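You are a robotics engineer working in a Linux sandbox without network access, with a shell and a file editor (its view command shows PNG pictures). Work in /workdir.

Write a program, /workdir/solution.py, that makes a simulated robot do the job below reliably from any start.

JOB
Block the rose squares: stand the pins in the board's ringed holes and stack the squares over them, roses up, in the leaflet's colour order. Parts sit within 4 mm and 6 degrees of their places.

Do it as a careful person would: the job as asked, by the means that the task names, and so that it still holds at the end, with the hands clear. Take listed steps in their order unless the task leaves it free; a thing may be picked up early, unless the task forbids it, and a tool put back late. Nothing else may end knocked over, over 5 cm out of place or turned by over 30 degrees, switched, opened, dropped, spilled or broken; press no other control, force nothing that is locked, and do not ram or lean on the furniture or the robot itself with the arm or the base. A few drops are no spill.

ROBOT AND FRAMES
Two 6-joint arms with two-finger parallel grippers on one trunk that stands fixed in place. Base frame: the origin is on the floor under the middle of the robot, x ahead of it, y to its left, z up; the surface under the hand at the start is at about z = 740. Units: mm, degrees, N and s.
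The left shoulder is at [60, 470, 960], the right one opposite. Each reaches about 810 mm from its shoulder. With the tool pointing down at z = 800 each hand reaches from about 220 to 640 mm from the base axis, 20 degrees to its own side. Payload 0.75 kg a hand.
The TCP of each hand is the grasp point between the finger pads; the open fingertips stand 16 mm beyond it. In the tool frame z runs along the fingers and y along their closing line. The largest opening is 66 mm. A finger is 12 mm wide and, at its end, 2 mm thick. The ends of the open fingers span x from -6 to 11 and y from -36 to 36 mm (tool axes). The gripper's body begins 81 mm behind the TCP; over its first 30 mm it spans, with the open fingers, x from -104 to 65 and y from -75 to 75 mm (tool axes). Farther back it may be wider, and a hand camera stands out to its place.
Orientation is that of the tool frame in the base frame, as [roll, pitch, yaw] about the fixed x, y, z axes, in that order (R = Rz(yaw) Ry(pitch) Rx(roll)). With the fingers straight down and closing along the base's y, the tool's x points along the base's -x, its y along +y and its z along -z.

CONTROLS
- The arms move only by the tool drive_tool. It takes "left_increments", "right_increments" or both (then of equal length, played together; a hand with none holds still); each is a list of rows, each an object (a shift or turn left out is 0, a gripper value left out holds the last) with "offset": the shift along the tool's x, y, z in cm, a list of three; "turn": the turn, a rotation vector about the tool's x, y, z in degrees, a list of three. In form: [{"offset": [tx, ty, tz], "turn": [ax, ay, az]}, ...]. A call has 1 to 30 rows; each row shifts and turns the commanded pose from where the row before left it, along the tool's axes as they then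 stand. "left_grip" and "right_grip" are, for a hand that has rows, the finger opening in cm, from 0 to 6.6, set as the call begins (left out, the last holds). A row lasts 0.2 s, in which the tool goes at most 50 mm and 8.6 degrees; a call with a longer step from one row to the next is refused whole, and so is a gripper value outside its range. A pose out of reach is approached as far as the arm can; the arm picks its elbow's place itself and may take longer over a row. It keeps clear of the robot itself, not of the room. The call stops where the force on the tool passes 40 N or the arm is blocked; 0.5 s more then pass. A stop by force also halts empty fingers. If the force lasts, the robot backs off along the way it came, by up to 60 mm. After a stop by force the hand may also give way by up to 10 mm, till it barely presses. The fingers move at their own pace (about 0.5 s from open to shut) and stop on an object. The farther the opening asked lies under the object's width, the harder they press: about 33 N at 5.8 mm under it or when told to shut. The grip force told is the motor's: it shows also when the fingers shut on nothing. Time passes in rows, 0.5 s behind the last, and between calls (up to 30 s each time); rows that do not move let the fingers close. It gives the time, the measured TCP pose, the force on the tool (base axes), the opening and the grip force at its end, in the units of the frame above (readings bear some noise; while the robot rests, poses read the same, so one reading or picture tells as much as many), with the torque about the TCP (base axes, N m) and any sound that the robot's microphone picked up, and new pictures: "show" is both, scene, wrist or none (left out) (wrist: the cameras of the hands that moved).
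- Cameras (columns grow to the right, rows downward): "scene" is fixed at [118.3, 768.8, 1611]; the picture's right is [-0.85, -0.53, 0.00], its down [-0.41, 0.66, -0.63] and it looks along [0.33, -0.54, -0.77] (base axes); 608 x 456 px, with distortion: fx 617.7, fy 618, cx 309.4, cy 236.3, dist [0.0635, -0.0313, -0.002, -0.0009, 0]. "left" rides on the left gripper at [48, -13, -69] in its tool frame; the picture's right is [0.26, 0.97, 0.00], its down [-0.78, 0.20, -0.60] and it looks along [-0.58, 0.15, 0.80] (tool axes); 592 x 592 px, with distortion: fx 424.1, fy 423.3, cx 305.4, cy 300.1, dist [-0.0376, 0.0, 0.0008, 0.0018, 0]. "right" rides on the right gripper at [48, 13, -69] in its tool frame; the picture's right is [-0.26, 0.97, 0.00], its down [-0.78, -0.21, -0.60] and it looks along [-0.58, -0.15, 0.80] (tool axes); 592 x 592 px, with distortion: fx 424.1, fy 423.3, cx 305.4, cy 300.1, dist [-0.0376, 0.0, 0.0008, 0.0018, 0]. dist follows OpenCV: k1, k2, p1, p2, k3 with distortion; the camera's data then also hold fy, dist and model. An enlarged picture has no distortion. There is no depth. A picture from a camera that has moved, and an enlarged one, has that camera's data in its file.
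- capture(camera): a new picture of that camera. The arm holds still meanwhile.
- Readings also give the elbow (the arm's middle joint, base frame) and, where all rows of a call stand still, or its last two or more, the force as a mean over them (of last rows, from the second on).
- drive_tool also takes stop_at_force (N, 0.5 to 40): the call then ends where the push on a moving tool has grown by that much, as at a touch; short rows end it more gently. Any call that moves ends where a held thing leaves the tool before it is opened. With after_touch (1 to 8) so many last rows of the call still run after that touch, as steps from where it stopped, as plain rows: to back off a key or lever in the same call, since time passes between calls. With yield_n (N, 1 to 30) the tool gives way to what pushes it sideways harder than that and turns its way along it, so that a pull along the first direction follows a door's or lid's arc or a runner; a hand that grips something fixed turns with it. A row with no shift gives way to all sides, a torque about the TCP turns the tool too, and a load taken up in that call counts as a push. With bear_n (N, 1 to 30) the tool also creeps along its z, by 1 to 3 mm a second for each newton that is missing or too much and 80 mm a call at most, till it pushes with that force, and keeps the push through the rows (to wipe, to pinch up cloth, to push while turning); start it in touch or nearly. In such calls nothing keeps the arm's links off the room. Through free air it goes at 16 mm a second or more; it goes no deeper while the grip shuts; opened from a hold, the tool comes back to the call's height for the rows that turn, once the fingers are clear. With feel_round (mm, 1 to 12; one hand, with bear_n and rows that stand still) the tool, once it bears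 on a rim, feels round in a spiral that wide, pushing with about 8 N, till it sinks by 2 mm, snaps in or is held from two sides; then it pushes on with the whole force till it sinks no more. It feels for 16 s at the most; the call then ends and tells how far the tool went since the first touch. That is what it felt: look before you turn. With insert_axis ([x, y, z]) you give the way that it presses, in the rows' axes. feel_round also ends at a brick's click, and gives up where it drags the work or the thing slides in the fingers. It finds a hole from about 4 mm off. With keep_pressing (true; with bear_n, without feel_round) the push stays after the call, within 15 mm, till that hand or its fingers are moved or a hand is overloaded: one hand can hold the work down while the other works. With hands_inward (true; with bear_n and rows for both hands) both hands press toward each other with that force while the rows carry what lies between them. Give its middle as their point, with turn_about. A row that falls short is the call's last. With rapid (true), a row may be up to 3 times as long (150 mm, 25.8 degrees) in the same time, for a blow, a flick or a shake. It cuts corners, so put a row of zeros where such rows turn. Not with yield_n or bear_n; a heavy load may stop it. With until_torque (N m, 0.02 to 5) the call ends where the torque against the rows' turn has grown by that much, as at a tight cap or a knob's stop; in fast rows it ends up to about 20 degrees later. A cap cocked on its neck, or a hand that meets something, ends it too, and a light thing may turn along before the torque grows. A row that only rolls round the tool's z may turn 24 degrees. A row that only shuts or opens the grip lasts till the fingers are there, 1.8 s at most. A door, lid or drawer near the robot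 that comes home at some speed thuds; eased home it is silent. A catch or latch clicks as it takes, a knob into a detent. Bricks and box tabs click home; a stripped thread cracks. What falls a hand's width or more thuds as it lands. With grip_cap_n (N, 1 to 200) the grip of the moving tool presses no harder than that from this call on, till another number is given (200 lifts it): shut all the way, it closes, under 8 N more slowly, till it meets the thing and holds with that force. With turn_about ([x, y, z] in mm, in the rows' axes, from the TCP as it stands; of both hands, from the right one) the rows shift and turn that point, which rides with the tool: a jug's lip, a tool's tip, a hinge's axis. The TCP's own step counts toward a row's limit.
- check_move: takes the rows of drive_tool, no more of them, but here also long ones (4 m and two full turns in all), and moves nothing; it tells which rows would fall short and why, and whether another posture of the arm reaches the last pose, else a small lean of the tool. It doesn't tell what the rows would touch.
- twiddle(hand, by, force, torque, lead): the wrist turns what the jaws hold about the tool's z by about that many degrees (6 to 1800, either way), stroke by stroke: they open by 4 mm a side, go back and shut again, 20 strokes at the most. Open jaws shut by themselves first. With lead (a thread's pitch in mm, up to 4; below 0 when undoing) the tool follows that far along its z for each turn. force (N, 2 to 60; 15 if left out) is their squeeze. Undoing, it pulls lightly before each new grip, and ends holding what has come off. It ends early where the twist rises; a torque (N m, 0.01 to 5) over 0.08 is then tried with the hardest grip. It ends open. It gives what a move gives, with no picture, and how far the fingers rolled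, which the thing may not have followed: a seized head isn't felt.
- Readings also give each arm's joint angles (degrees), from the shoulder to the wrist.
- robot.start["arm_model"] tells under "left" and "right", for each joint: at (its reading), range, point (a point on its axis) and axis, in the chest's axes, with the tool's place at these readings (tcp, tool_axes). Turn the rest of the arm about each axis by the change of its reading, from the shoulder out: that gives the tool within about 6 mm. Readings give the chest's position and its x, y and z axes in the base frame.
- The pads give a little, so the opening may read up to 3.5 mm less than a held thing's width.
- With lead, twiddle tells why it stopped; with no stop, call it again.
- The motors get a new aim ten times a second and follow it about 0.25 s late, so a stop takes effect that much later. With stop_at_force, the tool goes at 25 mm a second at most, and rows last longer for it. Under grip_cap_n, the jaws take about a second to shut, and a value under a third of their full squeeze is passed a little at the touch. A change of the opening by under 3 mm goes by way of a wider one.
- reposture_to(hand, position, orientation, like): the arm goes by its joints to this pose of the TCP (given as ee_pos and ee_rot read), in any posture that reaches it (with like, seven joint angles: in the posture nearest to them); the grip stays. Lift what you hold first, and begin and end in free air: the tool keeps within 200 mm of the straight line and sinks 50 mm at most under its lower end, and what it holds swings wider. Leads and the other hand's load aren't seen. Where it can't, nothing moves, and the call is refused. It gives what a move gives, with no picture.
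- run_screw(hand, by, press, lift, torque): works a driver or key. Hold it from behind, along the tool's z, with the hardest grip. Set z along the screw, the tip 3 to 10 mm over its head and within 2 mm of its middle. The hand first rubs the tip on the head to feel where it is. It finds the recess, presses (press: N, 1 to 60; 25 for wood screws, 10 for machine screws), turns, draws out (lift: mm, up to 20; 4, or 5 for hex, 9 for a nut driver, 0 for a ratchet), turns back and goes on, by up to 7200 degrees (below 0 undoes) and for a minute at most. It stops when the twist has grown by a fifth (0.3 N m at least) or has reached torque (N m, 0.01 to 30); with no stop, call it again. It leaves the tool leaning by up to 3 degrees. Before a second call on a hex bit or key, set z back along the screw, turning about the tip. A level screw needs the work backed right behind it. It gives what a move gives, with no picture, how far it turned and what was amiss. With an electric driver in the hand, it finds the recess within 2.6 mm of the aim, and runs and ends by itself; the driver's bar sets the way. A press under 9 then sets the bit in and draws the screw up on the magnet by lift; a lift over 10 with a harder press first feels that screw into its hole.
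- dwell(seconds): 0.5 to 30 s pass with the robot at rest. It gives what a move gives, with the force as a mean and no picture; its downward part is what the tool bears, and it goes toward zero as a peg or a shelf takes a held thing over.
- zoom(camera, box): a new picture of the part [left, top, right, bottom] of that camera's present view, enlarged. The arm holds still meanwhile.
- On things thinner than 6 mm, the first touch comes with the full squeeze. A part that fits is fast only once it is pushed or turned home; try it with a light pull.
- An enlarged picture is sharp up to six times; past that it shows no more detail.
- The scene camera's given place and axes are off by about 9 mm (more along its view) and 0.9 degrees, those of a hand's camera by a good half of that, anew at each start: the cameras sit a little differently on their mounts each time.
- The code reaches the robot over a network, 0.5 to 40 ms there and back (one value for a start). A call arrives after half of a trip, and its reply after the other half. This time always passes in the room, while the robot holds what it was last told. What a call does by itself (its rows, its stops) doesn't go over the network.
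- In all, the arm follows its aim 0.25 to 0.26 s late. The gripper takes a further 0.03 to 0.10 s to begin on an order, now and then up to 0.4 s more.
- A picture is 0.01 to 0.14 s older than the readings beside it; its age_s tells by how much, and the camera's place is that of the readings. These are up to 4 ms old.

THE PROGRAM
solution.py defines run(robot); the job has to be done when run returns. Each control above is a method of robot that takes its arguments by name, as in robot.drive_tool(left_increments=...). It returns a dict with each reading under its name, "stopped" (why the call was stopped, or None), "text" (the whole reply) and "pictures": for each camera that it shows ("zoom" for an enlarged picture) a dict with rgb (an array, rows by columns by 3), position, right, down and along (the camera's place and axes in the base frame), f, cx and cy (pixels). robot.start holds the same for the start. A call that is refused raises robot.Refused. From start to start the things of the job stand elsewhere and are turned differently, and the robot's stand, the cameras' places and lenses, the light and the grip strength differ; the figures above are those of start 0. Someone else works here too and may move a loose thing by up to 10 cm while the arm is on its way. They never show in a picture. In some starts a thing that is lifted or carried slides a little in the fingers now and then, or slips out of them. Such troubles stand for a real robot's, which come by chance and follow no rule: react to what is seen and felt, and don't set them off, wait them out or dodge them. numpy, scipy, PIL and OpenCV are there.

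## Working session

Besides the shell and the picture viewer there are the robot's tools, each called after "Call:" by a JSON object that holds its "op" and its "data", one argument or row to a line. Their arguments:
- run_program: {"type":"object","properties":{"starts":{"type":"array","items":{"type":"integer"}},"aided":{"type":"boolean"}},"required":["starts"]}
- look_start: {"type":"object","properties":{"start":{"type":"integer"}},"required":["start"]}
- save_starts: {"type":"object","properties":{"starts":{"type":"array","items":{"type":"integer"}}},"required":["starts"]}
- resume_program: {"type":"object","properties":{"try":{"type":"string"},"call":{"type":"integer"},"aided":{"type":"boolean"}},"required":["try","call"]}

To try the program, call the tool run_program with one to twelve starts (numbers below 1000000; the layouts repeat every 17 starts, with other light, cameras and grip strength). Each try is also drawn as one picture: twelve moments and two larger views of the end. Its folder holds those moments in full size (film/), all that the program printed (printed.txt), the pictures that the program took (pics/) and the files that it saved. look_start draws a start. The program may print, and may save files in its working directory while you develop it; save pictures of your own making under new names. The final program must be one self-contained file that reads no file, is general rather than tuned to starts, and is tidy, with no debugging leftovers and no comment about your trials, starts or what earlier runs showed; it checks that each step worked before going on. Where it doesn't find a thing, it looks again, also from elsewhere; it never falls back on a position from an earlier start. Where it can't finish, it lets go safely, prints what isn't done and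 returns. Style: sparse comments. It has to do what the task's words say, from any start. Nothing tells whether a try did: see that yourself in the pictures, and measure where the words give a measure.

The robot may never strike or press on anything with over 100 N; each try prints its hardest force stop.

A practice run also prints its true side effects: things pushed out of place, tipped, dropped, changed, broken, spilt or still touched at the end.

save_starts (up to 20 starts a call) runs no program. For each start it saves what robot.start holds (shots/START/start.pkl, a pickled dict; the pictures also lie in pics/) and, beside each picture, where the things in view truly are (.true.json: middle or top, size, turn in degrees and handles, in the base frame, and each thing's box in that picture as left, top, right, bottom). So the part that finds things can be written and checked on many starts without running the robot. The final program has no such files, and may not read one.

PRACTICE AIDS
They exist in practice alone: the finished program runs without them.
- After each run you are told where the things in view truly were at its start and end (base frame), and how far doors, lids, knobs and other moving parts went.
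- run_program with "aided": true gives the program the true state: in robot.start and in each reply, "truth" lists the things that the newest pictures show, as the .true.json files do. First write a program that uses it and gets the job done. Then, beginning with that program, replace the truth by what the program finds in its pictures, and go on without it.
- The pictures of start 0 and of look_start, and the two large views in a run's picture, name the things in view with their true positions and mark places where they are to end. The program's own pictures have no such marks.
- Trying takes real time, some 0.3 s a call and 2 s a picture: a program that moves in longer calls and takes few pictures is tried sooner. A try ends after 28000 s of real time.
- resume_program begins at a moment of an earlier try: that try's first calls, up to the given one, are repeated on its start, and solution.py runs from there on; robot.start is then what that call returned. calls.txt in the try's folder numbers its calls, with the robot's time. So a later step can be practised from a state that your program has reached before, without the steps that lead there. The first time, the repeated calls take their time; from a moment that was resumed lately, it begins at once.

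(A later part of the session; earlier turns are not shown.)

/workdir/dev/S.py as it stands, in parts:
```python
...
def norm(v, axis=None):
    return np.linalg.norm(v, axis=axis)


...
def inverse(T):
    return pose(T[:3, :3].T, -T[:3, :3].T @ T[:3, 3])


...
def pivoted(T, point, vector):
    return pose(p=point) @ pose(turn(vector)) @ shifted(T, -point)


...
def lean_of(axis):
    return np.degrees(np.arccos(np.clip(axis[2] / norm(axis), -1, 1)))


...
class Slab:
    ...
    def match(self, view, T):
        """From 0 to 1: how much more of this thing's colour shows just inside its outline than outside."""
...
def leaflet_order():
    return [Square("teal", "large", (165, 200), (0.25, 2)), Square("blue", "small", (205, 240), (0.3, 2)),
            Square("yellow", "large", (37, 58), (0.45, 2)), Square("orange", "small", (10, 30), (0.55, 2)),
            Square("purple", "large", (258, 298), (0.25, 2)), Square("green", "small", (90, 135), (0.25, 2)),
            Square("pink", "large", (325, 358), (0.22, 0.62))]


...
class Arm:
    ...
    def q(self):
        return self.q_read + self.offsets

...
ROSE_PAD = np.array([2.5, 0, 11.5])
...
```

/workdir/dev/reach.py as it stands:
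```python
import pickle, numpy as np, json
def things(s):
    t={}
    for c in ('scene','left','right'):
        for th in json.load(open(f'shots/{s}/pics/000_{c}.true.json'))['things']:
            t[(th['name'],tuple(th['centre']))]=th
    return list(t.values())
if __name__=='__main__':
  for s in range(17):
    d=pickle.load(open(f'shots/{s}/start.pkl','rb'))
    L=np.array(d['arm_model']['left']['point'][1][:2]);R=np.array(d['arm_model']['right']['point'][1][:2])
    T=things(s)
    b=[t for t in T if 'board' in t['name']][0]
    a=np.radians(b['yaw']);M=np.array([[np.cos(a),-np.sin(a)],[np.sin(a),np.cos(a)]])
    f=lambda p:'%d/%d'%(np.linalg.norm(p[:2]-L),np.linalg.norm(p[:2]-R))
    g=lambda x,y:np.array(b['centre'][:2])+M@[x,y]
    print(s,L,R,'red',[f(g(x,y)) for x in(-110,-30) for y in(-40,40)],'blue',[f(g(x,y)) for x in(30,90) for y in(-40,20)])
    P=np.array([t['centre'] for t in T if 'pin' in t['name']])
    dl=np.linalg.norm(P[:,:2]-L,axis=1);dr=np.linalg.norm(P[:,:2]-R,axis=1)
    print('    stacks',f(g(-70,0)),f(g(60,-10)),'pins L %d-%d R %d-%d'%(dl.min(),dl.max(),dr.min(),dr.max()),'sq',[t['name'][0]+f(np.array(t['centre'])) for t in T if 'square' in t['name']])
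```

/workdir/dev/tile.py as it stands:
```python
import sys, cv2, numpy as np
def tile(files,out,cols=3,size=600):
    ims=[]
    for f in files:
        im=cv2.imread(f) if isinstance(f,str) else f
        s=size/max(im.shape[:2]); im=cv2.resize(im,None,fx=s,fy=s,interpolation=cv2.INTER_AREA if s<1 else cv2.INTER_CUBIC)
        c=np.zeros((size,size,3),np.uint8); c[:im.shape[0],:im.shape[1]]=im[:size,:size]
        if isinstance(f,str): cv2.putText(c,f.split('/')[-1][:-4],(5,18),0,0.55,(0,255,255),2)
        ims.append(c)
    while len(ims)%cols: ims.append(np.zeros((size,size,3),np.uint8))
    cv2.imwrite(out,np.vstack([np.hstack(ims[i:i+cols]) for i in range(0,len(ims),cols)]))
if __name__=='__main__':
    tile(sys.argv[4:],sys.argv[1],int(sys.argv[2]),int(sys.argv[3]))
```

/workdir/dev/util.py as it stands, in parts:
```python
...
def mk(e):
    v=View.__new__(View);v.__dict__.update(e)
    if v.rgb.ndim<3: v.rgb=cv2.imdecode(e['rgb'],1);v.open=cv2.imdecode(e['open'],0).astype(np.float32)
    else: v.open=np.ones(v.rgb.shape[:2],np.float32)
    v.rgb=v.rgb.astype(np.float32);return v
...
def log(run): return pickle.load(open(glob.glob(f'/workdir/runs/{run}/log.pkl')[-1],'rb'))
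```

```bash
cd /workdir && cat src/i_squares.py src/j_run.py; cat dev/x_common.py dev/x10.py
```

```text
# ---------------------------------------------------------------- the squares

ROSE_PAD = np.array([2.5, 0, 11.5])
ROSE_GRIP = 10.5
TAKE_OPENING, LEAVE_OPENING = 56.0, 46.0
IN_HAND = (4, 3, 2, 4, 4, 6)
PIVOTS = (0, -6, 6, -12, 12, -19, 19, -27, 27)
QUARTERS = np.arange(0, 360, 90)
DIP = 6.0
PINCH_SLOPE = 38.0


def awkward(square, tilt):
    """The more the hand tilts, the less of a held square's outline its camera sees."""
    return abs(tilt - 23) / 10 + max(0, tilt + square.half[0] - 80) / 1.5


class Stacker:
    """Threads the squares with the left hand; either hand brings them near. held is their pose in the tool's frame."""

    def __init__(self, bench):
        self.bench = bench
        self.shell = hand_shell("left", LEAVE_OPENING)
        self.open_shells = {side: hand_shell(side, TAKE_OPENING) for side in ("left", "right")}
        self.load = self.held = self.taken = self.fallen = None
        self.in_sight = False

    def rest(self, square):
        """How high over the board a square is to lie."""
        return ROSE_TOP * [other for other in self.bench.squares if other.size == square.size].index(square)

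    def seat(self, square):
        return self.bench.board.pose @ pose(p=RINGS[square.size].mean(0) + self.rest(square) * UP)

    def seated(self, square):
        error = inverse(self.seat(square)) @ square.pose
        return (not square.upset and norm(error[:2, 3]) < 5.5 and abs(error[2, 3] + 1) < 7
                and lean_of(error[:3, 2]) < 6 and abs(wrap(yaw_of(error), 90)) < 6)

    def placings(self, square):
        """Ways for the left hand to thread a square: cost, tilt and heading."""
        arm, rose, ways = self.bench.left, carry(self.seat(square), ROSE_GRIP * UP), []
        for tilt, swerve in itertools.product(range(10, 46, 5), range(-48, 49, 8)):
            heading = arm.radial(rose) + swerve
            T = hand_at(rose, heading, tilt, ROSE_PAD)
            strain = max(arm.strain(T), arm.strain(shifted(T, 80 * UP)))
            if strain < np.inf:
                fall = max(0, -headroom(carry(T, self.shell), self.bench.pin_tops(), 4))
                if self.rest(square) + fall < STANDING - 14:
                    ways.append((strain + fall / 4 + awkward(square, tilt), tilt, heading))
        if not ways:
            raise Trouble("the pins are out of reach")
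        return sorted(ways)

    def taking(self, arm, T, tilt, headings):
        """The easiest of some headings for the hand at the rose of a square lying at T: cost and pose."""
        bench, rose, best = self.bench, carry(T, ROSE_GRIP * UP), (np.inf, None)
        slant = turn_of(T @ inverse(levelled(T)))
        for heading in headings:
            if abs(wrap(heading - arm.radial(rose))) > 65:
                continue
            hand = pivoted(hand_at(rose, heading, tilt, ROSE_PAD), rose, slant)
            cost = max(arm.strain(hand), arm.strain(shifted(hand, 100 * UP)))
            if cost < best[0]:
                gap = bench.gap(carry(hand, self.open_shells[arm.side]))
                best = first([best, (cost + max(0, 10 - gap) if gap > 2 else np.inf, hand)])
        return best if best[0] < np.inf else (np.inf, None)

    def plan(self, T, ways):
        """The best way to take a square from T straight to its pins: cost, the hand's pose there, and the way."""
        best = (np.inf, None, None)
        for way in ways:
            if way[0] < best[0]:
                heading = way[2] - yaw_of(self.bench.board.pose) + yaw_of(T)
                cost, hand = self.taking(self.bench.left, T, way[1], heading + QUARTERS)
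                best = first([best, (cost + way[0], hand, way)])
        return best

    def passing(self, arm, square, goal):
        """The best way to move a square over the table: cost, and the hand's poses at both ends."""
        best, T = (np.inf, None, None), square.pose
        for tilt, swerve in itertools.product((25, 20, 30, 15, 35, 10, 40, 5, 45, 0), (0, -15, 15, -30, 30, -45, 45)):
            heading = arm.radial(goal[:3, 3]) + swerve
            cost, there = self.taking(arm, goal, tilt, [heading])
            cost += awkward(square, tilt)
            if cost < best[0]:
                more, here = self.taking(arm, T, tilt, heading - yaw_of(goal) + yaw_of(T) + QUARTERS)
                best = first([best, (cost + more, here, there)])
        return best

    def arms_near(self, square):
        return [arm for arm in (self.bench.left, self.bench.right) if norm((square.pose[:3, 3] - arm.shoulder)[:2]) < 760]

    def relay_plan(self, square, free, reserved=None):
        """Which arm is to move a square, where to, and what lies in the way there; None if there is no way."""
        best, ways = (np.inf, None), self.placings(square)
        for arm in self.arms_near(square):
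            for cost, goal, blockers in self.bench.places(arm, square, free, reserved)[:60:2]:
                cost += min(self.plan(goal, ways)[0] - ways[0][0], 20 if free else 60)
                if cost < best[0]:
                    more = self.passing(arm, square, goal)[0]
                    best = first([best, (cost + more, (arm, goal, blockers))])
                    if more == np.inf and not square.lies_well():
                        break
        return best[1]

    def bring_near(self, square):
        """Move a square, or first one that is in its way, to where the left hand can take it well."""
        way = self.relay_plan(square, False)
        if way and way[2]:
            square, reserved = way[2][0], make_place(square.half, way[1])
            way = self.relay_plan(square, True, reserved)
        if way is None:
            raise Trouble(f"there is no way to move the {square.name}")
        self.relay(square, *way[:2])

    def is_free(self, arm, square, goal):
        others = [self.bench.holder] + self.bench.neighbours(square)
        for view in self.bench.views_of(goal[:3, 3], [(330, 0)], arm):
            for thing in others:
                self.bench.notice(view, thing)
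        return min(thing.gaps(square.half, goal[None, :2, 3], yaw_of(goal))[0] for thing in others) > 5

    def relay(self, square, arm, goal):
        if not self.is_free(arm, square, goal):
            return
        self.bench.find(square, arm)
        _, here, there = self.passing(arm, square, goal)
        if square.upset:
            self.fallen = square
        elif here is not None:
            goal = there @ inverse(here) @ square.pose
            self.take(arm, square, here)
            self.convey(goal @ inverse(self.held))
            self.check_hold()
            self.lay_down(flat_pose(*goal[:2, 3], TABLE, yaw_of(goal)))

    def convey(self, end):
        """Carry the held square till the hand is above a pose; it keeps low as far as the way is clear."""
        arm, square = self.load
        points = np.vstack([self.open_shells[arm.side], carry(self.held, square.points)])
        way = [blend(arm.tool, shifted(end, (arm.tool - end)[2, 3] * UP), share) for share in np.linspace(0, 1, 25)]
        clear = list(itertools.takewhile(lambda T: arm.strain(T) < np.inf and self.bench.gap(carry(T, points)) > 14, way))
        if len(clear) > 3:
            arm.move(clear[-1], step=35)
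            self.check_grip()
        if len(clear) < len(way) or end[2, 3] > arm.tool[2, 3]:
            arm.rise(max(PIN_TOP + 18 - (arm.tool @ self.held)[2, 3], 1))
            self.check_grip()
            arm.move(shifted(end, max((arm.tool - end)[2, 3], 0) * UP), step=35)

    def lay_down(self, goal):
        (arm, square), middle = self.load, self.held[:3, 3]
        if arm.strain(goal @ inverse(self.held)) == np.inf:
            self.held = self.taken
        arm.settle(shifted(goal, 10 * UP) @ inverse(self.held), 2.0, middle)
        self.check_grip()
        arm.move(shifted(goal, -2 * UP) @ inverse(self.held), 4, middle, free=False)
        square.pose, self.load = goal, None
        arm.grip(TAKE_OPENING)
        arm.rise(30, step=10)

    def take(self, arm, square, hand):
        self.bench.make_way(arm)
        arm.travel(arm.posture(shifted(hand, 100 * UP)))
        arm.settle(shifted(hand, 35 * UP), 2.0, grip=TAKE_OPENING)
        flat = square.lies_well()
        found = square.fit(arm.look(), [square.pose], ON_TABLE if flat else (10, 10, 4, 3, 3, 10), (8, 4, 2))
        if found is None:
            raise Trouble(f"the {square.name} is not where it was")
        hand, square.pose = found @ inverse(square.pose) @ hand, found
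        arm.settle(shifted(hand, 6 * UP), 1.5, ROSE_PAD, step=12)
        arm.move(hand, 3, ROSE_PAD, free=False)
        arm.grip(0)
        if arm.width < 25:
            arm.unreached.append(hand)
            raise Trouble(f"the fingers missed the {square.name}")
        self.load, self.held, self.in_sight = (arm, square), inverse(arm.tool) @ square.pose, False
        self.taken = self.held
        self.check_hold()
        arm.move(shifted(arm.tool, 12 * UP), step=6)
        if flat:
            arm.rise(22)
        else:
            arm.move(shifted(arm.tool, max(PIN_TOP + 12 - TABLE - square.height(), 20) * UP), step=6, free=False)
        self.check_grip()

    def check_grip(self):
        arm, square = self.load
        if arm.width < 25:
            raise Trouble(f"the {square.name} slipped out of the fingers")

    def check_hold(self):
        """Measure how the square sits in the fingers, if enough of its outline shows."""
        self.check_grip()
        arm, square = self.load
        guesses = [arm.tool @ pivoted(self.held, ROSE_PAD, [0, angle, 0]) for angle in PIVOTS]
        found = square.fit(arm.look(), guesses, IN_HAND, least=0.45 if self.in_sight else 0.65)
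        if found is not None:
            self.held = inverse(arm.tool) @ found
        if found is None and self.in_sight or lean_of((inverse(self.taken) @ self.held)[:3, 2]) > 22:
            raise Trouble(f"the {square.name} has turned in the fingers")
        self.in_sight = found is not None

    def pinches(self, arm, square, T, rolls=(1, -1)):
        """Ways to pinch an edge of a square lying at T.

        Each has its cost, its roll, and the hand's poses: before the edge, with one finger under it,
        and where the shutting fingers raise that edge till the cloth lies along them.
        """
        shell, half, normal, options = hand_shell(arm.side, OPEN), square.half[0], T[:3, 2], []
        for out, roll in itertools.product(circle(4) @ T[:3, :3].T, rolls):
            middle = carry(T, 1.5 * UP)
            lift = turn(max(PINCH_SLOPE - 90 + lean_of(out), 0) * np.cross(out, normal))
            R = lift @ np.c_[np.cross(out, roll * normal), roll * normal, -out]
            under = pose(R, middle + (half - 14) * out - 10.5 * normal - R @ [2.5, -roll * OPEN / 2, 16])
            hands = [shifted(under, 24 * out), under, pose(R, middle + half * (2 * lift @ out - out) - R @ [2.5, 0, -2])]
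            way = hands + [shifted(hands[0], 110 * UP), shifted(hands[2], 160 * UP)]
            cost = min(max(arm.strain(hand, flex) for hand in way) for flex in (1, -1))
            if cost < np.inf and out[2] > -0.2:
                points = np.vstack([carry(hand, shell) for hand in hands[:2]])
                gap = min(self.bench.gap(points, self.bench.neighbours(square)), points[:, 2].min() - TABLE + 9)
                if gap > -1:
                    options.append((cost + max(0, 8 - gap) * 3 - 10 * out[2], roll, hands))
        return options

    def turn_over(self, square):
        """Take a square by an edge and lay it on a free place, rose up."""
        bench, options = self.bench, [(np.inf, None)]
        for arm in self.arms_near(square):
            picks = self.pinches(arm, square, square.pose)
            for more, goal, _ in self.bench.places(arm, square, True)[:90:6] if picks else []:
                lays = self.pinches(arm, square, shifted(goal, 12 * UP))
                for (cost, roll, hands), (last, other, ends) in itertools.product(picks, lays):
                    if (roll != other) == square.upset:
                        swerve = norm(hands[2][:3, 2] - ends[2][:3, 2])
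                        options.append((cost + more / 2 + last + 3 * swerve, (arm, roll, goal, ends[2])))
        if first(options)[1] is None:
            raise Trouble(f"there is no way to pick up the {square.name}")
        arm, roll, goal, end = first(options)[1]
        if not self.is_free(arm, square, goal):
            return
        bench.find(square, arm)
        options = self.pinches(arm, square, square.pose, [roll])
        if not options:
            return
        before, under, raised = first(options)[2]
        arm.travel(arm.posture(shifted(before, 110 * UP)))
        arm.settle(shifted(before, 10 * UP), 1.5, grip=OPEN)
        arm.settle(before, 1.0, step=4)
        arm.move(under, 4, free=False)
        arm.move(raised, 4, free=False)
        arm.grip(0)
        if not arm.loaded:
            arm.unreached.append(under)
            raise Trouble(f"the fingers missed the {square.name}")
        arm.move(shifted(raised, 160 * UP), 10, free=False)
        arm.swing(arm.posture(shifted(end, 160 * UP)))
        arm.move(shifted(end, -10 * UP), 15)
        square.pose = goal
        arm.grip(OPEN)
        arm.move(shifted(arm.tool, end[:3, 2] * [-45, -45, 0]), 8)

    def rescue(self, square):
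        way = None if square.upset or lean_of(square.pose[:3, 2]) > 40 else self.relay_plan(square, True)
        if way:
            self.relay(square, *way[:2])
        else:
            self.turn_over(square)

    def study(self, square, tilt, heading):
        """With the empty hand, in the posture that will thread the square: find the board and its pins' tops."""
        arm, bench, holes, views = self.bench.left, self.bench, RINGS[square.size], []
        middle = carry(bench.board.pose, holes.mean(0) + (STANDING + 55) * UP)
        for each in (heading - 40 * np.sign(wrap(heading - arm.radial(middle)) + 0.01), heading):
            q = arm.posture(hand_at(middle - 50 * turn([0, 0, each])[:, 0], each, tilt, ROSE_PAD))
            view = None if q is None else bench.view_from(arm, q)
            if view and bench.follow_board(view):
                view.pose = inverse(bench.board.pose) @ view.pose
                views.append(view)
        bare = 1 - self.rest(square) / STANDING
        tops = [find_pin(views, hole + STANDING * UP, hole, (4, 4), bare) if views else None for hole in holes]
        if sum(top is None for top in tops) > 1:
            raise Trouble("the pins are not where they were")
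        return np.array([hole + STANDING * UP if top is None else top for top, hole in zip(tops, holes)])

    def course(self, square, quarter, tops):
        """Tilted, the square meets two pins and then the other two, however they lean: its pose for each pair."""
        arm, board, middle = self.bench.left, self.bench.board.pose, RINGS[square.size].mean(0)
        eyelets, options = RINGS[square.size] - middle, []
        for slope in np.array([[1, 0, 0], [-1, 0, 0], [0, 1, 0], [0, -1, 0]]):
            tilt, stages, cost = pose(turn(np.degrees(DIP / eyelets.max()) * np.cross(UP, slope))), [], 0

            def placed(x):
                return flat_pose(*middle + [*x[:2], STANDING], x[2]) @ tilt

            def misses(x, pair):
                return ((carry(placed(x), eyelets) - tops) * np.where(pair, 1, 0.25)[:, None])[:, :2].ravel()

            for pair in (eyelets @ slope > 0, eyelets @ slope < 0):
                fit = least_squares(misses, np.zeros(3), args=(pair,))
                stages.append(placed(fit.x) @ flat_pose(0, 0, 0, quarter))
                cost = max(cost, abs(fit.fun).max())
            hand = board @ shifted(stages[1], -(DIP + 7) * UP) @ inverse(self.held)
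            cost += arm.strain(hand) / 6 - clearance(carry(hand, self.shell), self.bench.pin_tops(), []) / 8
            options.append((cost + abs(board[:3, :3] @ slope @ hand[:3, 1]), stages))
        return first(options)[1]

    def engage(self, T, count):
        """Lower the square from T, in the board's frame, till so many eyelets have passed their pins' tops."""
        (arm, square), board = self.load, self.bench.board.pose
        for aside in 2 * TRIES:
            arm.settle(board @ shifted(T, aside + 4.5 * UP) @ inverse(self.held), 1.0, self.held[:3, 3], step=12)
            arm.move(board @ shifted(T, aside - 7 * UP) @ inverse(self.held), 3, self.held[:3, 3], free=False)
            self.check_hold()
            heights = carry(inverse(board) @ arm.tool @ self.held, square.eyelets)[:, 2]
            if (heights < DECK + STANDING - 3).sum() >= count:
                return
        raise Trouble(f"the {square.name} did not go over its pins")

    def thread(self, square, heading, tops):
        arm, bench = self.bench.left, self.bench
        yaw = heading + yaw_of(arm.tool @ self.held) - heading_of(arm.tool)
        quarter = 90 * round((yaw - yaw_of(bench.board.pose)) / 90)

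        def over(height):
            return bench.board.pose @ flat_pose(*RINGS[square.size].mean(0) + height * UP, quarter) @ inverse(self.held)

        self.convey(over(STANDING + 24))
        self.check_hold()
        one, other = self.course(square, quarter, tops)
        self.engage(shifted(one, DIP * UP), 2)
        self.engage(shifted(other, -DIP * UP), 4)
        rest = self.rest(square)
        fall = max(1.5, -headroom(carry(over(rest), self.shell), bench.pin_tops(), 4))
        arm.move(over(STANDING - 14), 3, self.held[:3, 3], free=False)
        arm.move(over(min(rest + fall, STANDING - 14)), 5, self.held[:3, 3], free=False)
        square.pose, self.load = self.seat(square), None
        arm.grip(LEAVE_OPENING)
        arm.move(over(STANDING + 25), 10, self.held[:3, 3])

    def stack(self, square):
        arm, bench = self.bench.left, self.bench
        for _ in range(9):
            loose = self.fallen or square
            view = bench.find(loose)
            if loose is square and norm((square.pose - self.seat(square))[:2, 3]) < 20:
                bench.follow_board(view)
                if self.seated(square):
                    bench.stacked.append(square)
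                    self.fallen = None
                    return
            if not loose.lies_well():
                self.rescue(loose)
                continue
            self.fallen, ways = None, self.placings(square)
            cost, hand, way = self.plan(square.pose, ways)
            if cost > ways[0][0] + 8:
                self.bring_near(square)
            elif loose is square:
                tops = self.study(square, *way[1:])
                self.take(arm, square, hand)
                self.thread(square, way[2], tops)
        raise Trouble(f"the {square.name} did not get to its place")

    def let_go(self):
        """Lay a held square on a free place; note where one that has slipped out may be."""
        if self.load is None:
            return
        (arm, square), self.held = self.load, self.taken
        self.fallen = square
        if arm.width < 25:
            square.pose, self.load = flat_pose(*arm.tool[:2, 3], TABLE, 0), None
            return
        arm.move(shifted(arm.tool, max(PIN_TOP + 45 - arm.tool[2, 3], 0) * UP), step=6, free=False)
        goals = [(cost, goal @ flat_pose(0, 0, 0, quarter))
                 for cost, goal, _ in self.bench.places(arm, square, True)[:100] for quarter in QUARTERS]
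        goal = first([(cost + arm.strain(goal @ inverse(self.held)), goal) for cost, goal in goals])[1]
        arm.move(shifted(goal, (PIN_TOP + 35 - TABLE) * UP) @ inverse(self.held), step=35)
        self.lay_down(goal)

    def recover(self):
        self.let_go()
        for arm in (self.bench.left, self.bench.right):
            if arm.width < LEAVE_OPENING - 5:
                arm.grip(LEAVE_OPENING)
            arm.withdraw()
        self.bench.find_board()


# ---------------------------------------------------------------- the job

def persist(step, recover, tries=7):
    for attempt in range(tries):
        try:
            if attempt:
                recover()
            return step()
        except Trouble as trouble:
            reason = trouble
    raise reason


def run(robot):
    bench = Bench(robot)
    setter, stacker = PinSetter(bench), Stacker(bench)
    try:
        persist(bench.prepare, bench.clear_hands, 4)
        for holes in RINGS.values():
            for hole in sorted(holes, key=lambda hole: -norm(carry(bench.board.pose, hole) - bench.left.shoulder)):
                persist(lambda: setter.stand(hole), setter.recover)
        for square in bench.squares:
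            persist(lambda: stacker.stack(square), stacker.recover)
        print("Done: the pins stand in the ringed holes and the squares are stacked over them.")
    except (Trouble, robot.Refused) as reason:
        left = [square.name for square in bench.squares if square not in bench.stacked]
        print(f"Not done, as {reason}: {len(RINGED) - len(bench.standing)} pins to stand; to stack: {', '.join(left)}.")
    for step in (setter.let_go, stacker.let_go, bench.clear_hands):
        with contextlib.suppress(Trouble, robot.Refused):
            step()
import pickle
np.set_printoptions(precision=2,suppress=True,linewidth=200)
LOG=[];TRUTH={}
def keep(tag,view,**kw):
    d=dict(view.__dict__);d['rgb']=cv2.imencode('.png',np.clip(view.rgb,0,255).astype(np.uint8))[1];d['open']=cv2.imencode('.png',view.open.astype(np.uint8))[1]
    LOG.append(dict(d,tag=tag,**kw));return view
def save(): pickle.dump(LOG,open('log.pkl','wb'))
def truth(reply,name): return [t for t in reply.get('truth',[]) if name in t['name']]
def tell(t): return '%s %s yaw %s tilt %s z %s'%(t['name'][:9],[int(x) for x in t['centre']],t['yaw'],t['tilt'],t['foot_top_z'])
class Spy:
    def __init__(s,r): s.r=r;s.start=r.start;s.Refused=r.Refused;s.truth=[];s.last=None;s.n=0;s.time=0
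    def __getattr__(s,k):
        def f(**kw):
            try: o=getattr(s.r,k)(**kw)
            except s.Refused as e: print('REFUSED',k,str(e)[:200],np.round(kw.get('like',[])),getattr(B[0],kw.get('hand','left')).q.round());raise
            s.last=o;s.n+=1
            if o.get('truth'): s.truth=o['truth']
            s.time=o.get('time_s',s.__dict__.get('time'))
            if o.get('stopped'): print('STOPPED',k,o['stopped'][:40],len(LOG),s.n,end=' ')
            return o
        return f
def near(robot,name,p,r=60): return [tell(t) for t in robot.truth if name in t['name'] and norm(np.array(t['centre'][:2])-p[:2])<r]
_look=Arm.look
def look(self,*a,**k): return keep(TAG[0],_look(self,*a,**k),tool=self.tool,width=self.width,side=self.side,truth=SPY[0].truth,mount=self.mount,tip=getattr(P[0],'tip',None),board=B[0].board.pose,holder=B[0].holder.pose,time=SPY[0].time,call=SPY[0].n)
Arm.look=look;TAG=['cal'];SPY=[0];P=[0];B=[0]
_move=Arm.move
MOVES=[]
def move(self,T,step=25.0,about=TCP,**k):
    q0=self.q;w0=self.width;r=_move(self,T,step,about,**k);e=carry(self.tool,about)-carry(T,about)
    MOVES.append(dict(q0=q0,q=self.q,T=T,about=about,e=e,cmd=self.command+self.offsets,trim=self.trim.copy(),k=k,F=SPY[0].last[self.side+'_ft_force'],w=(w0,self.width),log=len(LOG),side=self.side));return r
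Arm.move=move
_fit=Slab.fit;_ref=Slab.refine;SUP=[]
def refine(self,*a):
    r=_ref(self,*a);SUP.append(round(float(r[0]),2));return r
def fit(self,view,guess,*a,**k):
    guess=list(guess);SUP.clear();T=_fit(self,view,guess,*a,**k)
    if LOG: LOG[-1].setdefault('fits',[]).append((self.name,guess[0],T,list(SUP)))
    return T
Slab.fit=fit;Slab.refine=refine
COUNT=[0]
def counted(cls,name):
    f=getattr(cls,name)
    def g(self,*a,**k): COUNT[0]+=1;return f(self,*a,**k)
    setattr(cls,name,g)
counted(PinSetter,'measure')
_ch=Stacker.check_hold
def check_hold(self):
    h=self.held;_ch(self);d=inverse(h)@self.held
    if norm(d[:3,3])>3.5 or norm(turn_of(d))>3: print('(slid',len(LOG)-1,d[:3,3].round().astype(int),turn_of(d).round().astype(int),end=') ')
Stacker.check_hold=check_hold
_ld=Stacker.lay_down
def lay_down(self,goal): print('>'+self.load[0].side[0],self.load[1].name.split()[0],end=' ');_ld(self,goal)
Stacker.lay_down=lay_down
_no=Bench.notice
def notice(self,view,thing,*a):
    o=thing.pose;r=_no(self,view,thing,*a)
    if r and o is not None and norm((o-thing.pose)[:2,3])>14: print('(moved',thing.name,len(LOG)-1,(thing.pose-o)[:2,3].round().astype(int),end=') ')
    return r
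Bench.notice=notice
class Lost(Exception): pass
def attempt(step,recover,n=4):
    for i in range(n):
        try: return step() or True
        except Trouble as t: print('[T',t,len(LOG),round(SPY[0].time),end='] ');recover()
    raise Lost()
def persist(step,recover,tries=7):
    for attempt in range(tries):
        try:
            if attempt: recover()
            return step()
        except Trouble as t:
            reason=t;print('[T',t,len(LOG),round(SPY[0].time),end='] ')
    raise reason
def hook(cls,name,before=None,after=None):
    f=getattr(cls,name)
    def g(self,*a,**k):
        if before: before(self,*a)
        r=f(self,*a,**k)
        if after: after(self,*a)
        return r
    setattr(cls,name,g)
hook(Bench,'__init__',after=lambda s,*a:B.__setitem__(0,s))
hook(PinSetter,'__init__',after=lambda s,*a:P.__setitem__(0,s))
def _b(s,h): TAG[0]='pin';COUNT[0]=0
hook(PinSetter,'stand',_b,lambda s,h:print(COUNT[0],end=' '))
hook(Stacker,'stack',lambda s,q:TAG.__setitem__(0,q.name.split()[0]),lambda s,q:print(TAG[0][:2],end='; '))
_run=run
def run(robot):
    robot=SPY[0]=Spy(robot)
    try: _run(robot)
    except Lost:
        TAG[0]='after';print('LOST',len(LOG))
        for v in B[0].sweep(LOOKOUTS[0],[(340,0)]): pass
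    finally: print(len(LOG),round(SPY[0].time));save();pickle.dump(MOVES,open('moves.pkl','wb'))
```

```bash
cd /workdir && cat dev/util.py dev/last.py dev/ed.py dev/build.py; ls dev runs | head -150; df -h /workdir | tail -1
```

```text
import pickle,sys,glob,time; sys.path.insert(0,'/workdir/dev')
from S import *
from reach import things
from tile import tile
np.set_printoptions(precision=2,suppress=True,linewidth=200)
def mk(e):
    v=View.__new__(View);v.__dict__.update(e)
    if v.rgb.ndim<3: v.rgb=cv2.imdecode(e['rgb'],1);v.open=cv2.imdecode(e['open'],0).astype(np.float32)
    else: v.open=np.ones(v.rgb.shape[:2],np.float32)
    v.rgb=v.rgb.astype(np.float32);return v
def bgr(v): return np.ascontiguousarray(np.clip(v.rgb,0,255).astype(np.uint8)[...,::-1])
def dots(im,px,c=(0,255,0),r=1):
    for p in np.reshape(px,(-1,2)): cv2.circle(im,(int(np.clip(p[0],-1e4,1e4)*16),int(np.clip(p[1],-1e4,1e4)*16)),r*16,c,-1,cv2.LINE_AA,4)
    return im
def label(im,s): cv2.putText(im,str(s),(5,22),0,.7,(0,0,0),4);cv2.putText(im,str(s),(5,22),0,.7,(0,255,255),2);return im
class Fake:
    def __init__(s,n): s.start=pickle.load(open(f'/workdir/shots/{n%17}/start.pkl','rb'))
def log(run): return pickle.load(open(glob.glob(f'/workdir/runs/{run}/log.pkl')[-1],'rb'))
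from util import *
ims=[]
for run,idx in eval(sys.argv[1]):
    L=log(run)
    for i in idx:
        e=L[i];v=mk(e);im=bgr(v);o=''
        for name,g,T,sup in e.get('fits',[]):
            q={s.name:s for s in leaflet_order()+[make_holder(),make_board()]}[name]
            dots(im,v.pixels(carry(g if T is None else T,q.points+q.thickness*UP)),(0,255,0) if T is not None else (255,0,255));o+=' %s %s %s'%(name,g[:3,3].round(),sup)
        print(run,i%len(L),e['tag'],e.get('width'),o);ims.append(label(im,'%s %d'%(run[4:],i%len(L))))
tile(ims,'dev/t.png',int(sys.argv[2]),int(sys.argv[3]))
def sub(f,a,b):
    f='/workdir/'+f;s=open(f).read(); assert s.count(a)==1,(f,a,s.count(a)); open(f,'w').write(s.replace(a,b))
import glob,sys
parts=sorted(glob.glob('/workdir/src/*.py'))
def text(): return ''.join(open(p).read() for p in parts)
if __name__=='__main__':
    t=text()
    for e in sys.argv[1:]: t+='\n\n'+open(e).read()
    open('/workdir/solution.py','w').write(t.rstrip()+'\n')
    open('/workdir/dev/S.py','w').write(text())
    compile(t,'solution.py','exec')
dev:
D2.pkl
D4.pkl
S.py
a1.py
a10.py
a11.py
a12.py
a13.py
a14.py
a15.py
a2.py
a3.py
a4.py
a5.py
a6.py
a7.py
a8.py
a9.py
base.py
build.py
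c1.py
cal.pkl
cov.py
ed.py
fallback1.py
fallback2.py
kin.py
last.py
lay.py
m0.png
m1.png
m1.py
m2.png
mont.py
moved.py
p1.py
p10.py
p11.py
p2.py
p3.py
p4.py
p5.py
p6.py
p7.py
p8.py
p9.py
plot.py
reach.py
shape.py
show.py
t.png
t1.png
t2.png
t_board.py
t_cal.py
t_cal2.py
t_cal3.py
t_face.py
t_loose.py
t_seek.py
t_spot.py
t_stuck.py
t_stuck2.py
tile.py
tr.py
util.py
v1.py
v10.py
v11.py
v12.py
v2.py
v3.py
v4.py
v5.py
v6.py
v7.py
v8.py
v9.py
vis0.py
x1.py
x10.py
x11.py
x12.py
x2.py
x3.py
x4.py
x5.py
x6.py
x7.py
x8.py
x9.py
x_common.py

runs:
002_start1
003_start0
004_start2
005_start2
005_start4
006_start4
007_start4
008_start2
009_start13
009_start9
010_start26
010_start43
010_start9
011_start2
011_start6
012_start0
012_start2
013_start0
013_start4
014_start0
014_start4
015_start0
015_start4
016_start0
016_start4
017_start1
017_start10
017_start3
017_start5
017_start7
017_start8
018_start0
018_start1
019_start0
019_start1
020_start10
020_start11
020_start2
020_start6
020_start8
020_start9
021_start12
022_start12
023_start12
024_start12
025_start12
026_start12
027_start11
027_start12
027_start13
027_start14
027_start15
027_start16
027_start2
027_start6
/dev/vda        252G   13G   69G  16% /
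```

```bash
cd /workdir && python3 dev/build.py && cat > dev/t_match.py <<'E'
from util import *
import collections
Q={s.name:s for s in leaflet_order()}
good=collections.defaultdict(list)
for d in sorted(glob.glob('/workdir/runs/03[56]_start*')):
    run=d.split('/')[-1]
    try: L=log(run)
    except Exception: continue
    for i,e in enumerate(L):
        if e['width']>45 or e['width']<25: continue
        for name,g,T,sup in e.get('fits',[]):
            if name not in Q: continue
            v=mk(e);q=Q[name]
            m=q.match(v,g)
            if T is None: print(run,i,name,'none',round(float(m),2),max(sup),'tilt',round(lean_of(-e['tool'][:3,2])))
            else: good[name].append((m,q.match(v,e['tool']@pivoted(inverse(e['tool'])@T,ROSE_PAD,[0,25,0])),q.match(v,e['tool']@pivoted(inverse(e['tool'])@T,ROSE_PAD,[0,-25,0])),q.match(v,e['tool']@pivoted(inverse(e['tool'])@T,ROSE_PAD,[0,10,0])),q.match(v,e['tool']@pivoted(inverse(e['tool'])@T,ROSE_PAD,[0,-10,0]))))
for k,v in good.items(): print(k,len(v),np.percentile(v,[2,50,98],axis=0).T.tolist().__repr__() if 0 else np.percentile(v,[2,50,98],axis=0).T.ravel())
E
cd dev && time python3 t_match.py
```

```text
035_start36 153 pink square none 0.59 0.47 tilt 31
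035_start36 155 pink square none 0.63 0.37 tilt 27
035_start38 172 yellow square none -0.64 0.35 tilt 35
035_start40 105 pink square none 0.26 0.62 tilt 46
035_start40 106 pink square none 0.59 0.59 tilt 45
036_start39 111 yellow square none 0.91 0.0 tilt 15
036_start47 146 green square none 0.33 0.46 tilt 31
036_start47 147 green square none 0.27 0.5 tilt 31
036_start53 150 pink square none 0.65 0.48 tilt 30
036_start53 151 pink square none 0.61 0.5 tilt 31
036_start53 152 pink square none 0.61 0.5 tilt 23
036_start53 153 pink square none 0.6 0.6 tilt 24
036_start53 154 pink square none 0.87 0.53 tilt 23
036_start53 155 pink square none 0.86 0.54 tilt 23
036_start53 156 pink square none 0.26 0.48 tilt 23
036_start53 157 pink square none 0.35 0.49 tilt 22
teal square 92 [ 0.78  0.89  1.   -0.11  0.32  0.57 -0.1   0.15  0.33 -0.89  0.32  0.58  0.37  0.54  0.64]
pink square 124 [ 0.73  0.95  1.   -0.15  0.16  0.48 -0.1   0.22  0.39 -0.53  0.33  0.65  0.25  0.53  0.67]
blue square 138 [ 0.72  0.93  1.   -0.    0.41  0.63  0.2   0.47  0.62  0.21  0.43  0.62  0.45  0.57  0.71]
yellow square 133 [ 0.27  0.86  0.97 -0.09  0.17  0.56 -0.08  0.21  0.57 -0.46  0.32  0.68  0.2   0.48  0.65]
orange square 92 [ 0.71  0.94  1.   -0.11  0.49  0.67  0.24  0.44  0.62 -0.01  0.4   0.59  0.4   0.58  0.71]
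purple square 92 [ 0.82  0.93  1.   -0.13  0.21  0.48 -0.14  0.18  0.35 -0.24  0.45  0.64  0.2   0.49  0.64]
green square 138 [0.66 0.9  1.   0.1  0.28 0.64 0.24 0.47 0.65 0.22 0.49 0.7  0.49 0.61 0.72]
real	0m44.816s
user	0m44.025s
sys	0m2.485s
```

```bash
cd /workdir && PYTHONPATH=dev python3 dev/last.py "[('036_start53',[149,150,152,154,156,157]),('035_start36',[152,153,155]),('036_start47',[146]),('035_start38',[172]),('035_start40',[105])]" 4 400
```

```text
Traceback (most recent call last):
  File "/workdir/dev/last.py", line 1, in <module>
    from util import *
  File "/workdir/dev/util.py", line 2, in <module>
    from S import *
  File "/workdir/dev/S.py", line 6, in <module>
    import cv2
ModuleNotFoundError: No module named 'cv2'
```

View /workdir/dev/t.png

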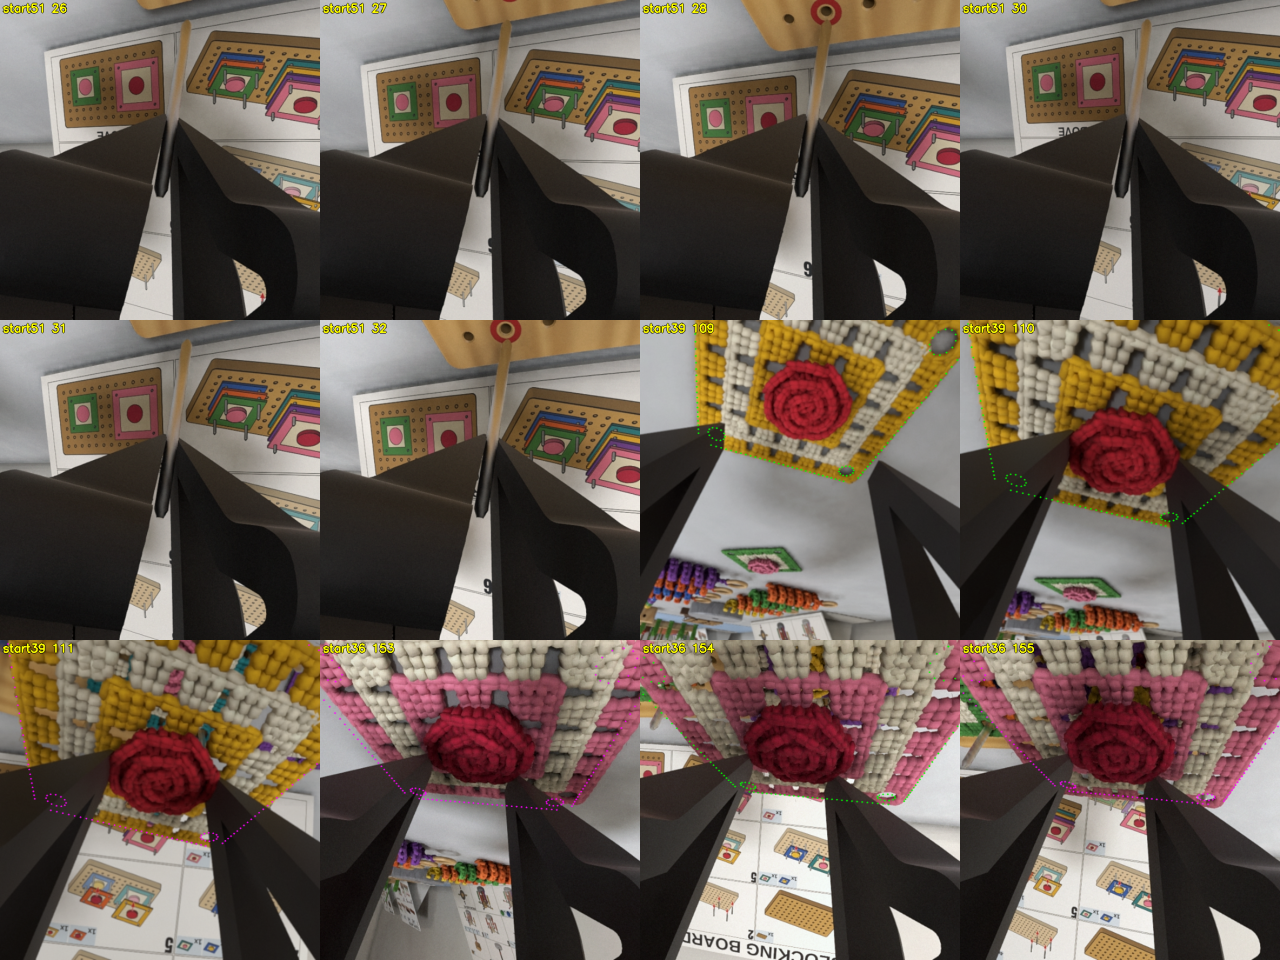

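```bash
cd /workdir && python3 dev/last.py "[('036_start53',[149,150,152,154,156,157]),('035_start36',[152,153,155]),('036_start47',[146]),('035_start38',[172]),('035_start40',[105])]" 4 400
```

```text
036_start53 149 pink 55.5  pink square [ 348. -150.  740.] [0.44]
036_start53 150 pink 34.8  pink square [ 353. -157.  736.] [0.0, 0.27, 0.48, 0.16, 0.0, 0.0, 0.0, 0.0, 0.0]
036_start53 152 pink 34.8  pink square [539. 181. 836.] [0.36, 0.35, 0.5, 0.18, 0.0, 0.16, 0.0, 0.19, 0.0]
036_start53 154 pink 34.4  pink square [540. 180. 831.] [0.53, 0.0, 0.0, 0.27, 0.0, 0.19, 0.0, 0.13, 0.0]
036_start53 156 pink 34.4  pink square [538. 182. 825.] [0.0, 0.2, 0.48, 0.0, 0.0, 0.15, 0.0, 0.19, 0.0]
036_start53 157 pink 34.4  pink square [540. 181. 824.] [0.38, 0.19, 0.49, 0.16, 0.37, 0.15, 0.0, 0.18, 0.0]
035_start36 152 pink 55.4  pink square [ 348. -150.  740.] [0.48]
035_start36 153 pink 32.9  pink square [ 354. -158.  736.] [0.47, 0.0, 0.0, 0.17, 0.0, 0.0, 0.34, 0.0, 0.0]
035_start36 155 pink 32.2  pink square [535. 185. 834.] [0.0, 0.0, 0.0, 0.0, 0.37, 0.31, 0.0, 0.0, 0.0]
036_start47 146 green 36.5  green square [ 658. -171.  739.] [0.0, 0.0, 0.0, 0.46, 0.0, 0.41, 0.3, 0.32, 0.26]
035_start38 172 yellow 36.3  yellow square [609. -33. 739.] [0.0, 0.0, 0.35, 0.35, 0.0, 0.25, 0.0, 0.0, 0.0]
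035_start40 105 yellow 36.3  pink square [ 436. -143.  740.] [0.62, 0.57, 0.34, 0.37, 0.0, 0.42, 0.0, 0.29, 0.0]
```

View /workdir/dev/t.png

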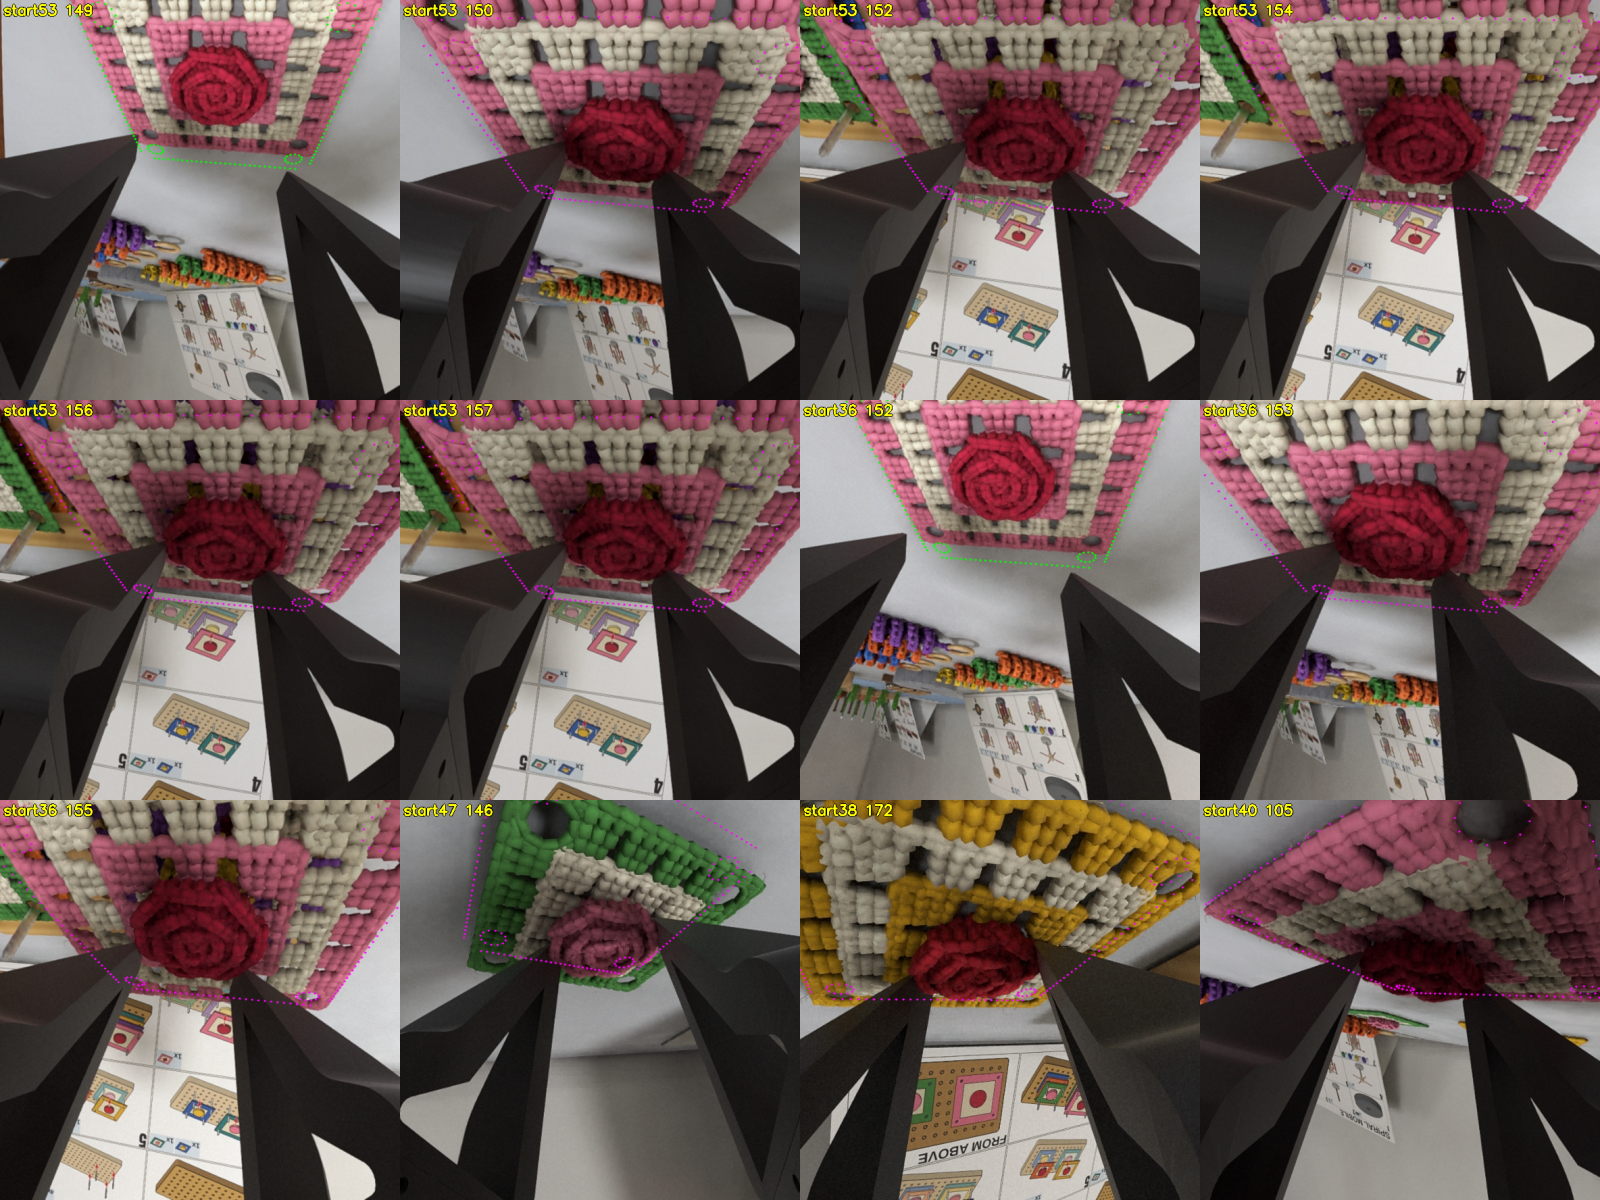

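```bash
cd /workdir && cat > dev/t_pre.py <<'E'
from util import *
Q={s.name:s for s in leaflet_order()}
D=[];S=[]
for d in sorted(glob.glob('/workdir/runs/03[56]_start*')):
    run=d.split('/')[-1]
    try: L=log(run)
    except Exception: continue
    for i,e in enumerate(L):
        if not 50<e['width']<60: continue
        for name,g,T,sup in e.get('fits',[]):
            if name not in Q: continue
            nx=L[i+1].get('fits',[[0,0,None,[0]]])[0] if i+1<len(L) else None
            D.append((run,i,e,name,g,T,sup,L[i+1]))
            dd=None if T is None else (inverse(g)@T)
            d2=None if nx[2] is None else inverse(nx[1])@nx[2]
            if T is None or norm(dd[:2,3])>3.5 or sup[0]<0.7 or d2 is None or norm(d2[:3,3])>3.5: print(run,i,name[:6],e['side'],sup,None if T is None else dd[:3,3].round(1),'| hand',max(nx[3]),None if d2 is None else d2[:3,3].round(1),'tilt',round(lean_of(-e['tool'][:3,2])))
print(len(D));pickle.dump(D,open('/workdir/dev/pre.pkl','wb'))
E
cd dev && time python3 t_pre.py
```

```text
035_start35 87 teal s left [0.2] None | hand 0.98 [-2.2  1.6 -2.3] tilt 10
035_start35 102 blue s right [0.91] [ 0.4 -0.3  0.6] | hand 0.93 [ 3.7 -0.7  0.3] tilt 25
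035_start35 144 green  right [0.9] [-0.1 -0.1  0.3] | hand 0.83 [ 4.2 -0.1  2.1] tilt 35
035_start36 152 pink s left [0.48] [ 0.  -9.7 -3.9] | hand 0.47 None tilt 30
035_start37 90 pink s left [0.92] [0.6 0.7 0.5] | hand 0.87 [ 1.8 -2.1  2.7] tilt 30
035_start38 171 yellow right [0.81] [-1.   0.1  0.8] | hand 0.35 None tilt 35
035_start40 104 pink s left [0.86] [0.3 1.3 1.1] | hand 0.62 None tilt 45
035_start46 90 blue s right [0.0] None | hand 0.96 [-2.8  3.4 -2.3] tilt 10
035_start46 150 green  left [0.93] [0.3 0.5 1. ] | hand 0.91 [-1.5 -3.7  1.5] tilt 20
036_start38 123 orange left [0.88] [-0.5  0.   1.8] | hand 0.93 [ 3.5 -0.1  0.8] tilt 15
036_start39 143 green  right [0.0] None | hand 0.79 [ 1.9  2.1 -2.8] tilt 20
036_start47 111 yellow right [0.0] None | hand 0.97 [-2.4  1.9 -2.4] tilt 20
036_start47 118 yellow left [0.84] [ 1.4 -0.7  2.4] | hand 0.76 [-2.8 -2.3  2.5] tilt 25
036_start47 145 green  right [0.92] [-0.3  0.6  1.2] | hand 0.46 None tilt 30
036_start48 140 green  right [0.0] None | hand 0.98 [ 5.3  4.3 -1.6] tilt 20
036_start49 113 yellow right [0.84] [-1.3  0.7  1.3] | hand 0.76 [-0.3 -3.5  1.1] tilt 35
036_start52 120 purple left [0.18] None | hand 0.98 [-1.7  2.  -2.1] tilt 20
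036_start53 92 blue s left [0.93] [-0.8 -0.2  0.1] | hand 0.9 [ 1.  -2.7  2.2] tilt 20
036_start53 149 pink s left [0.44] [-0.3 -8.4 -4.1] | hand 0.48 None tilt 30
036_start55 123 orange left [0.93] [-0.4 -0.4  0.9] | hand 0.96 [3.6 0.5 0.6] tilt 15
036_start56 120 orange left [0.82] [-0.7 -0.3  1.4] | hand 0.89 [ 3.4 -1.1  1. ] tilt 20
249
real	0m2.371s
user	0m1.018s
sys	0m1.394s
```

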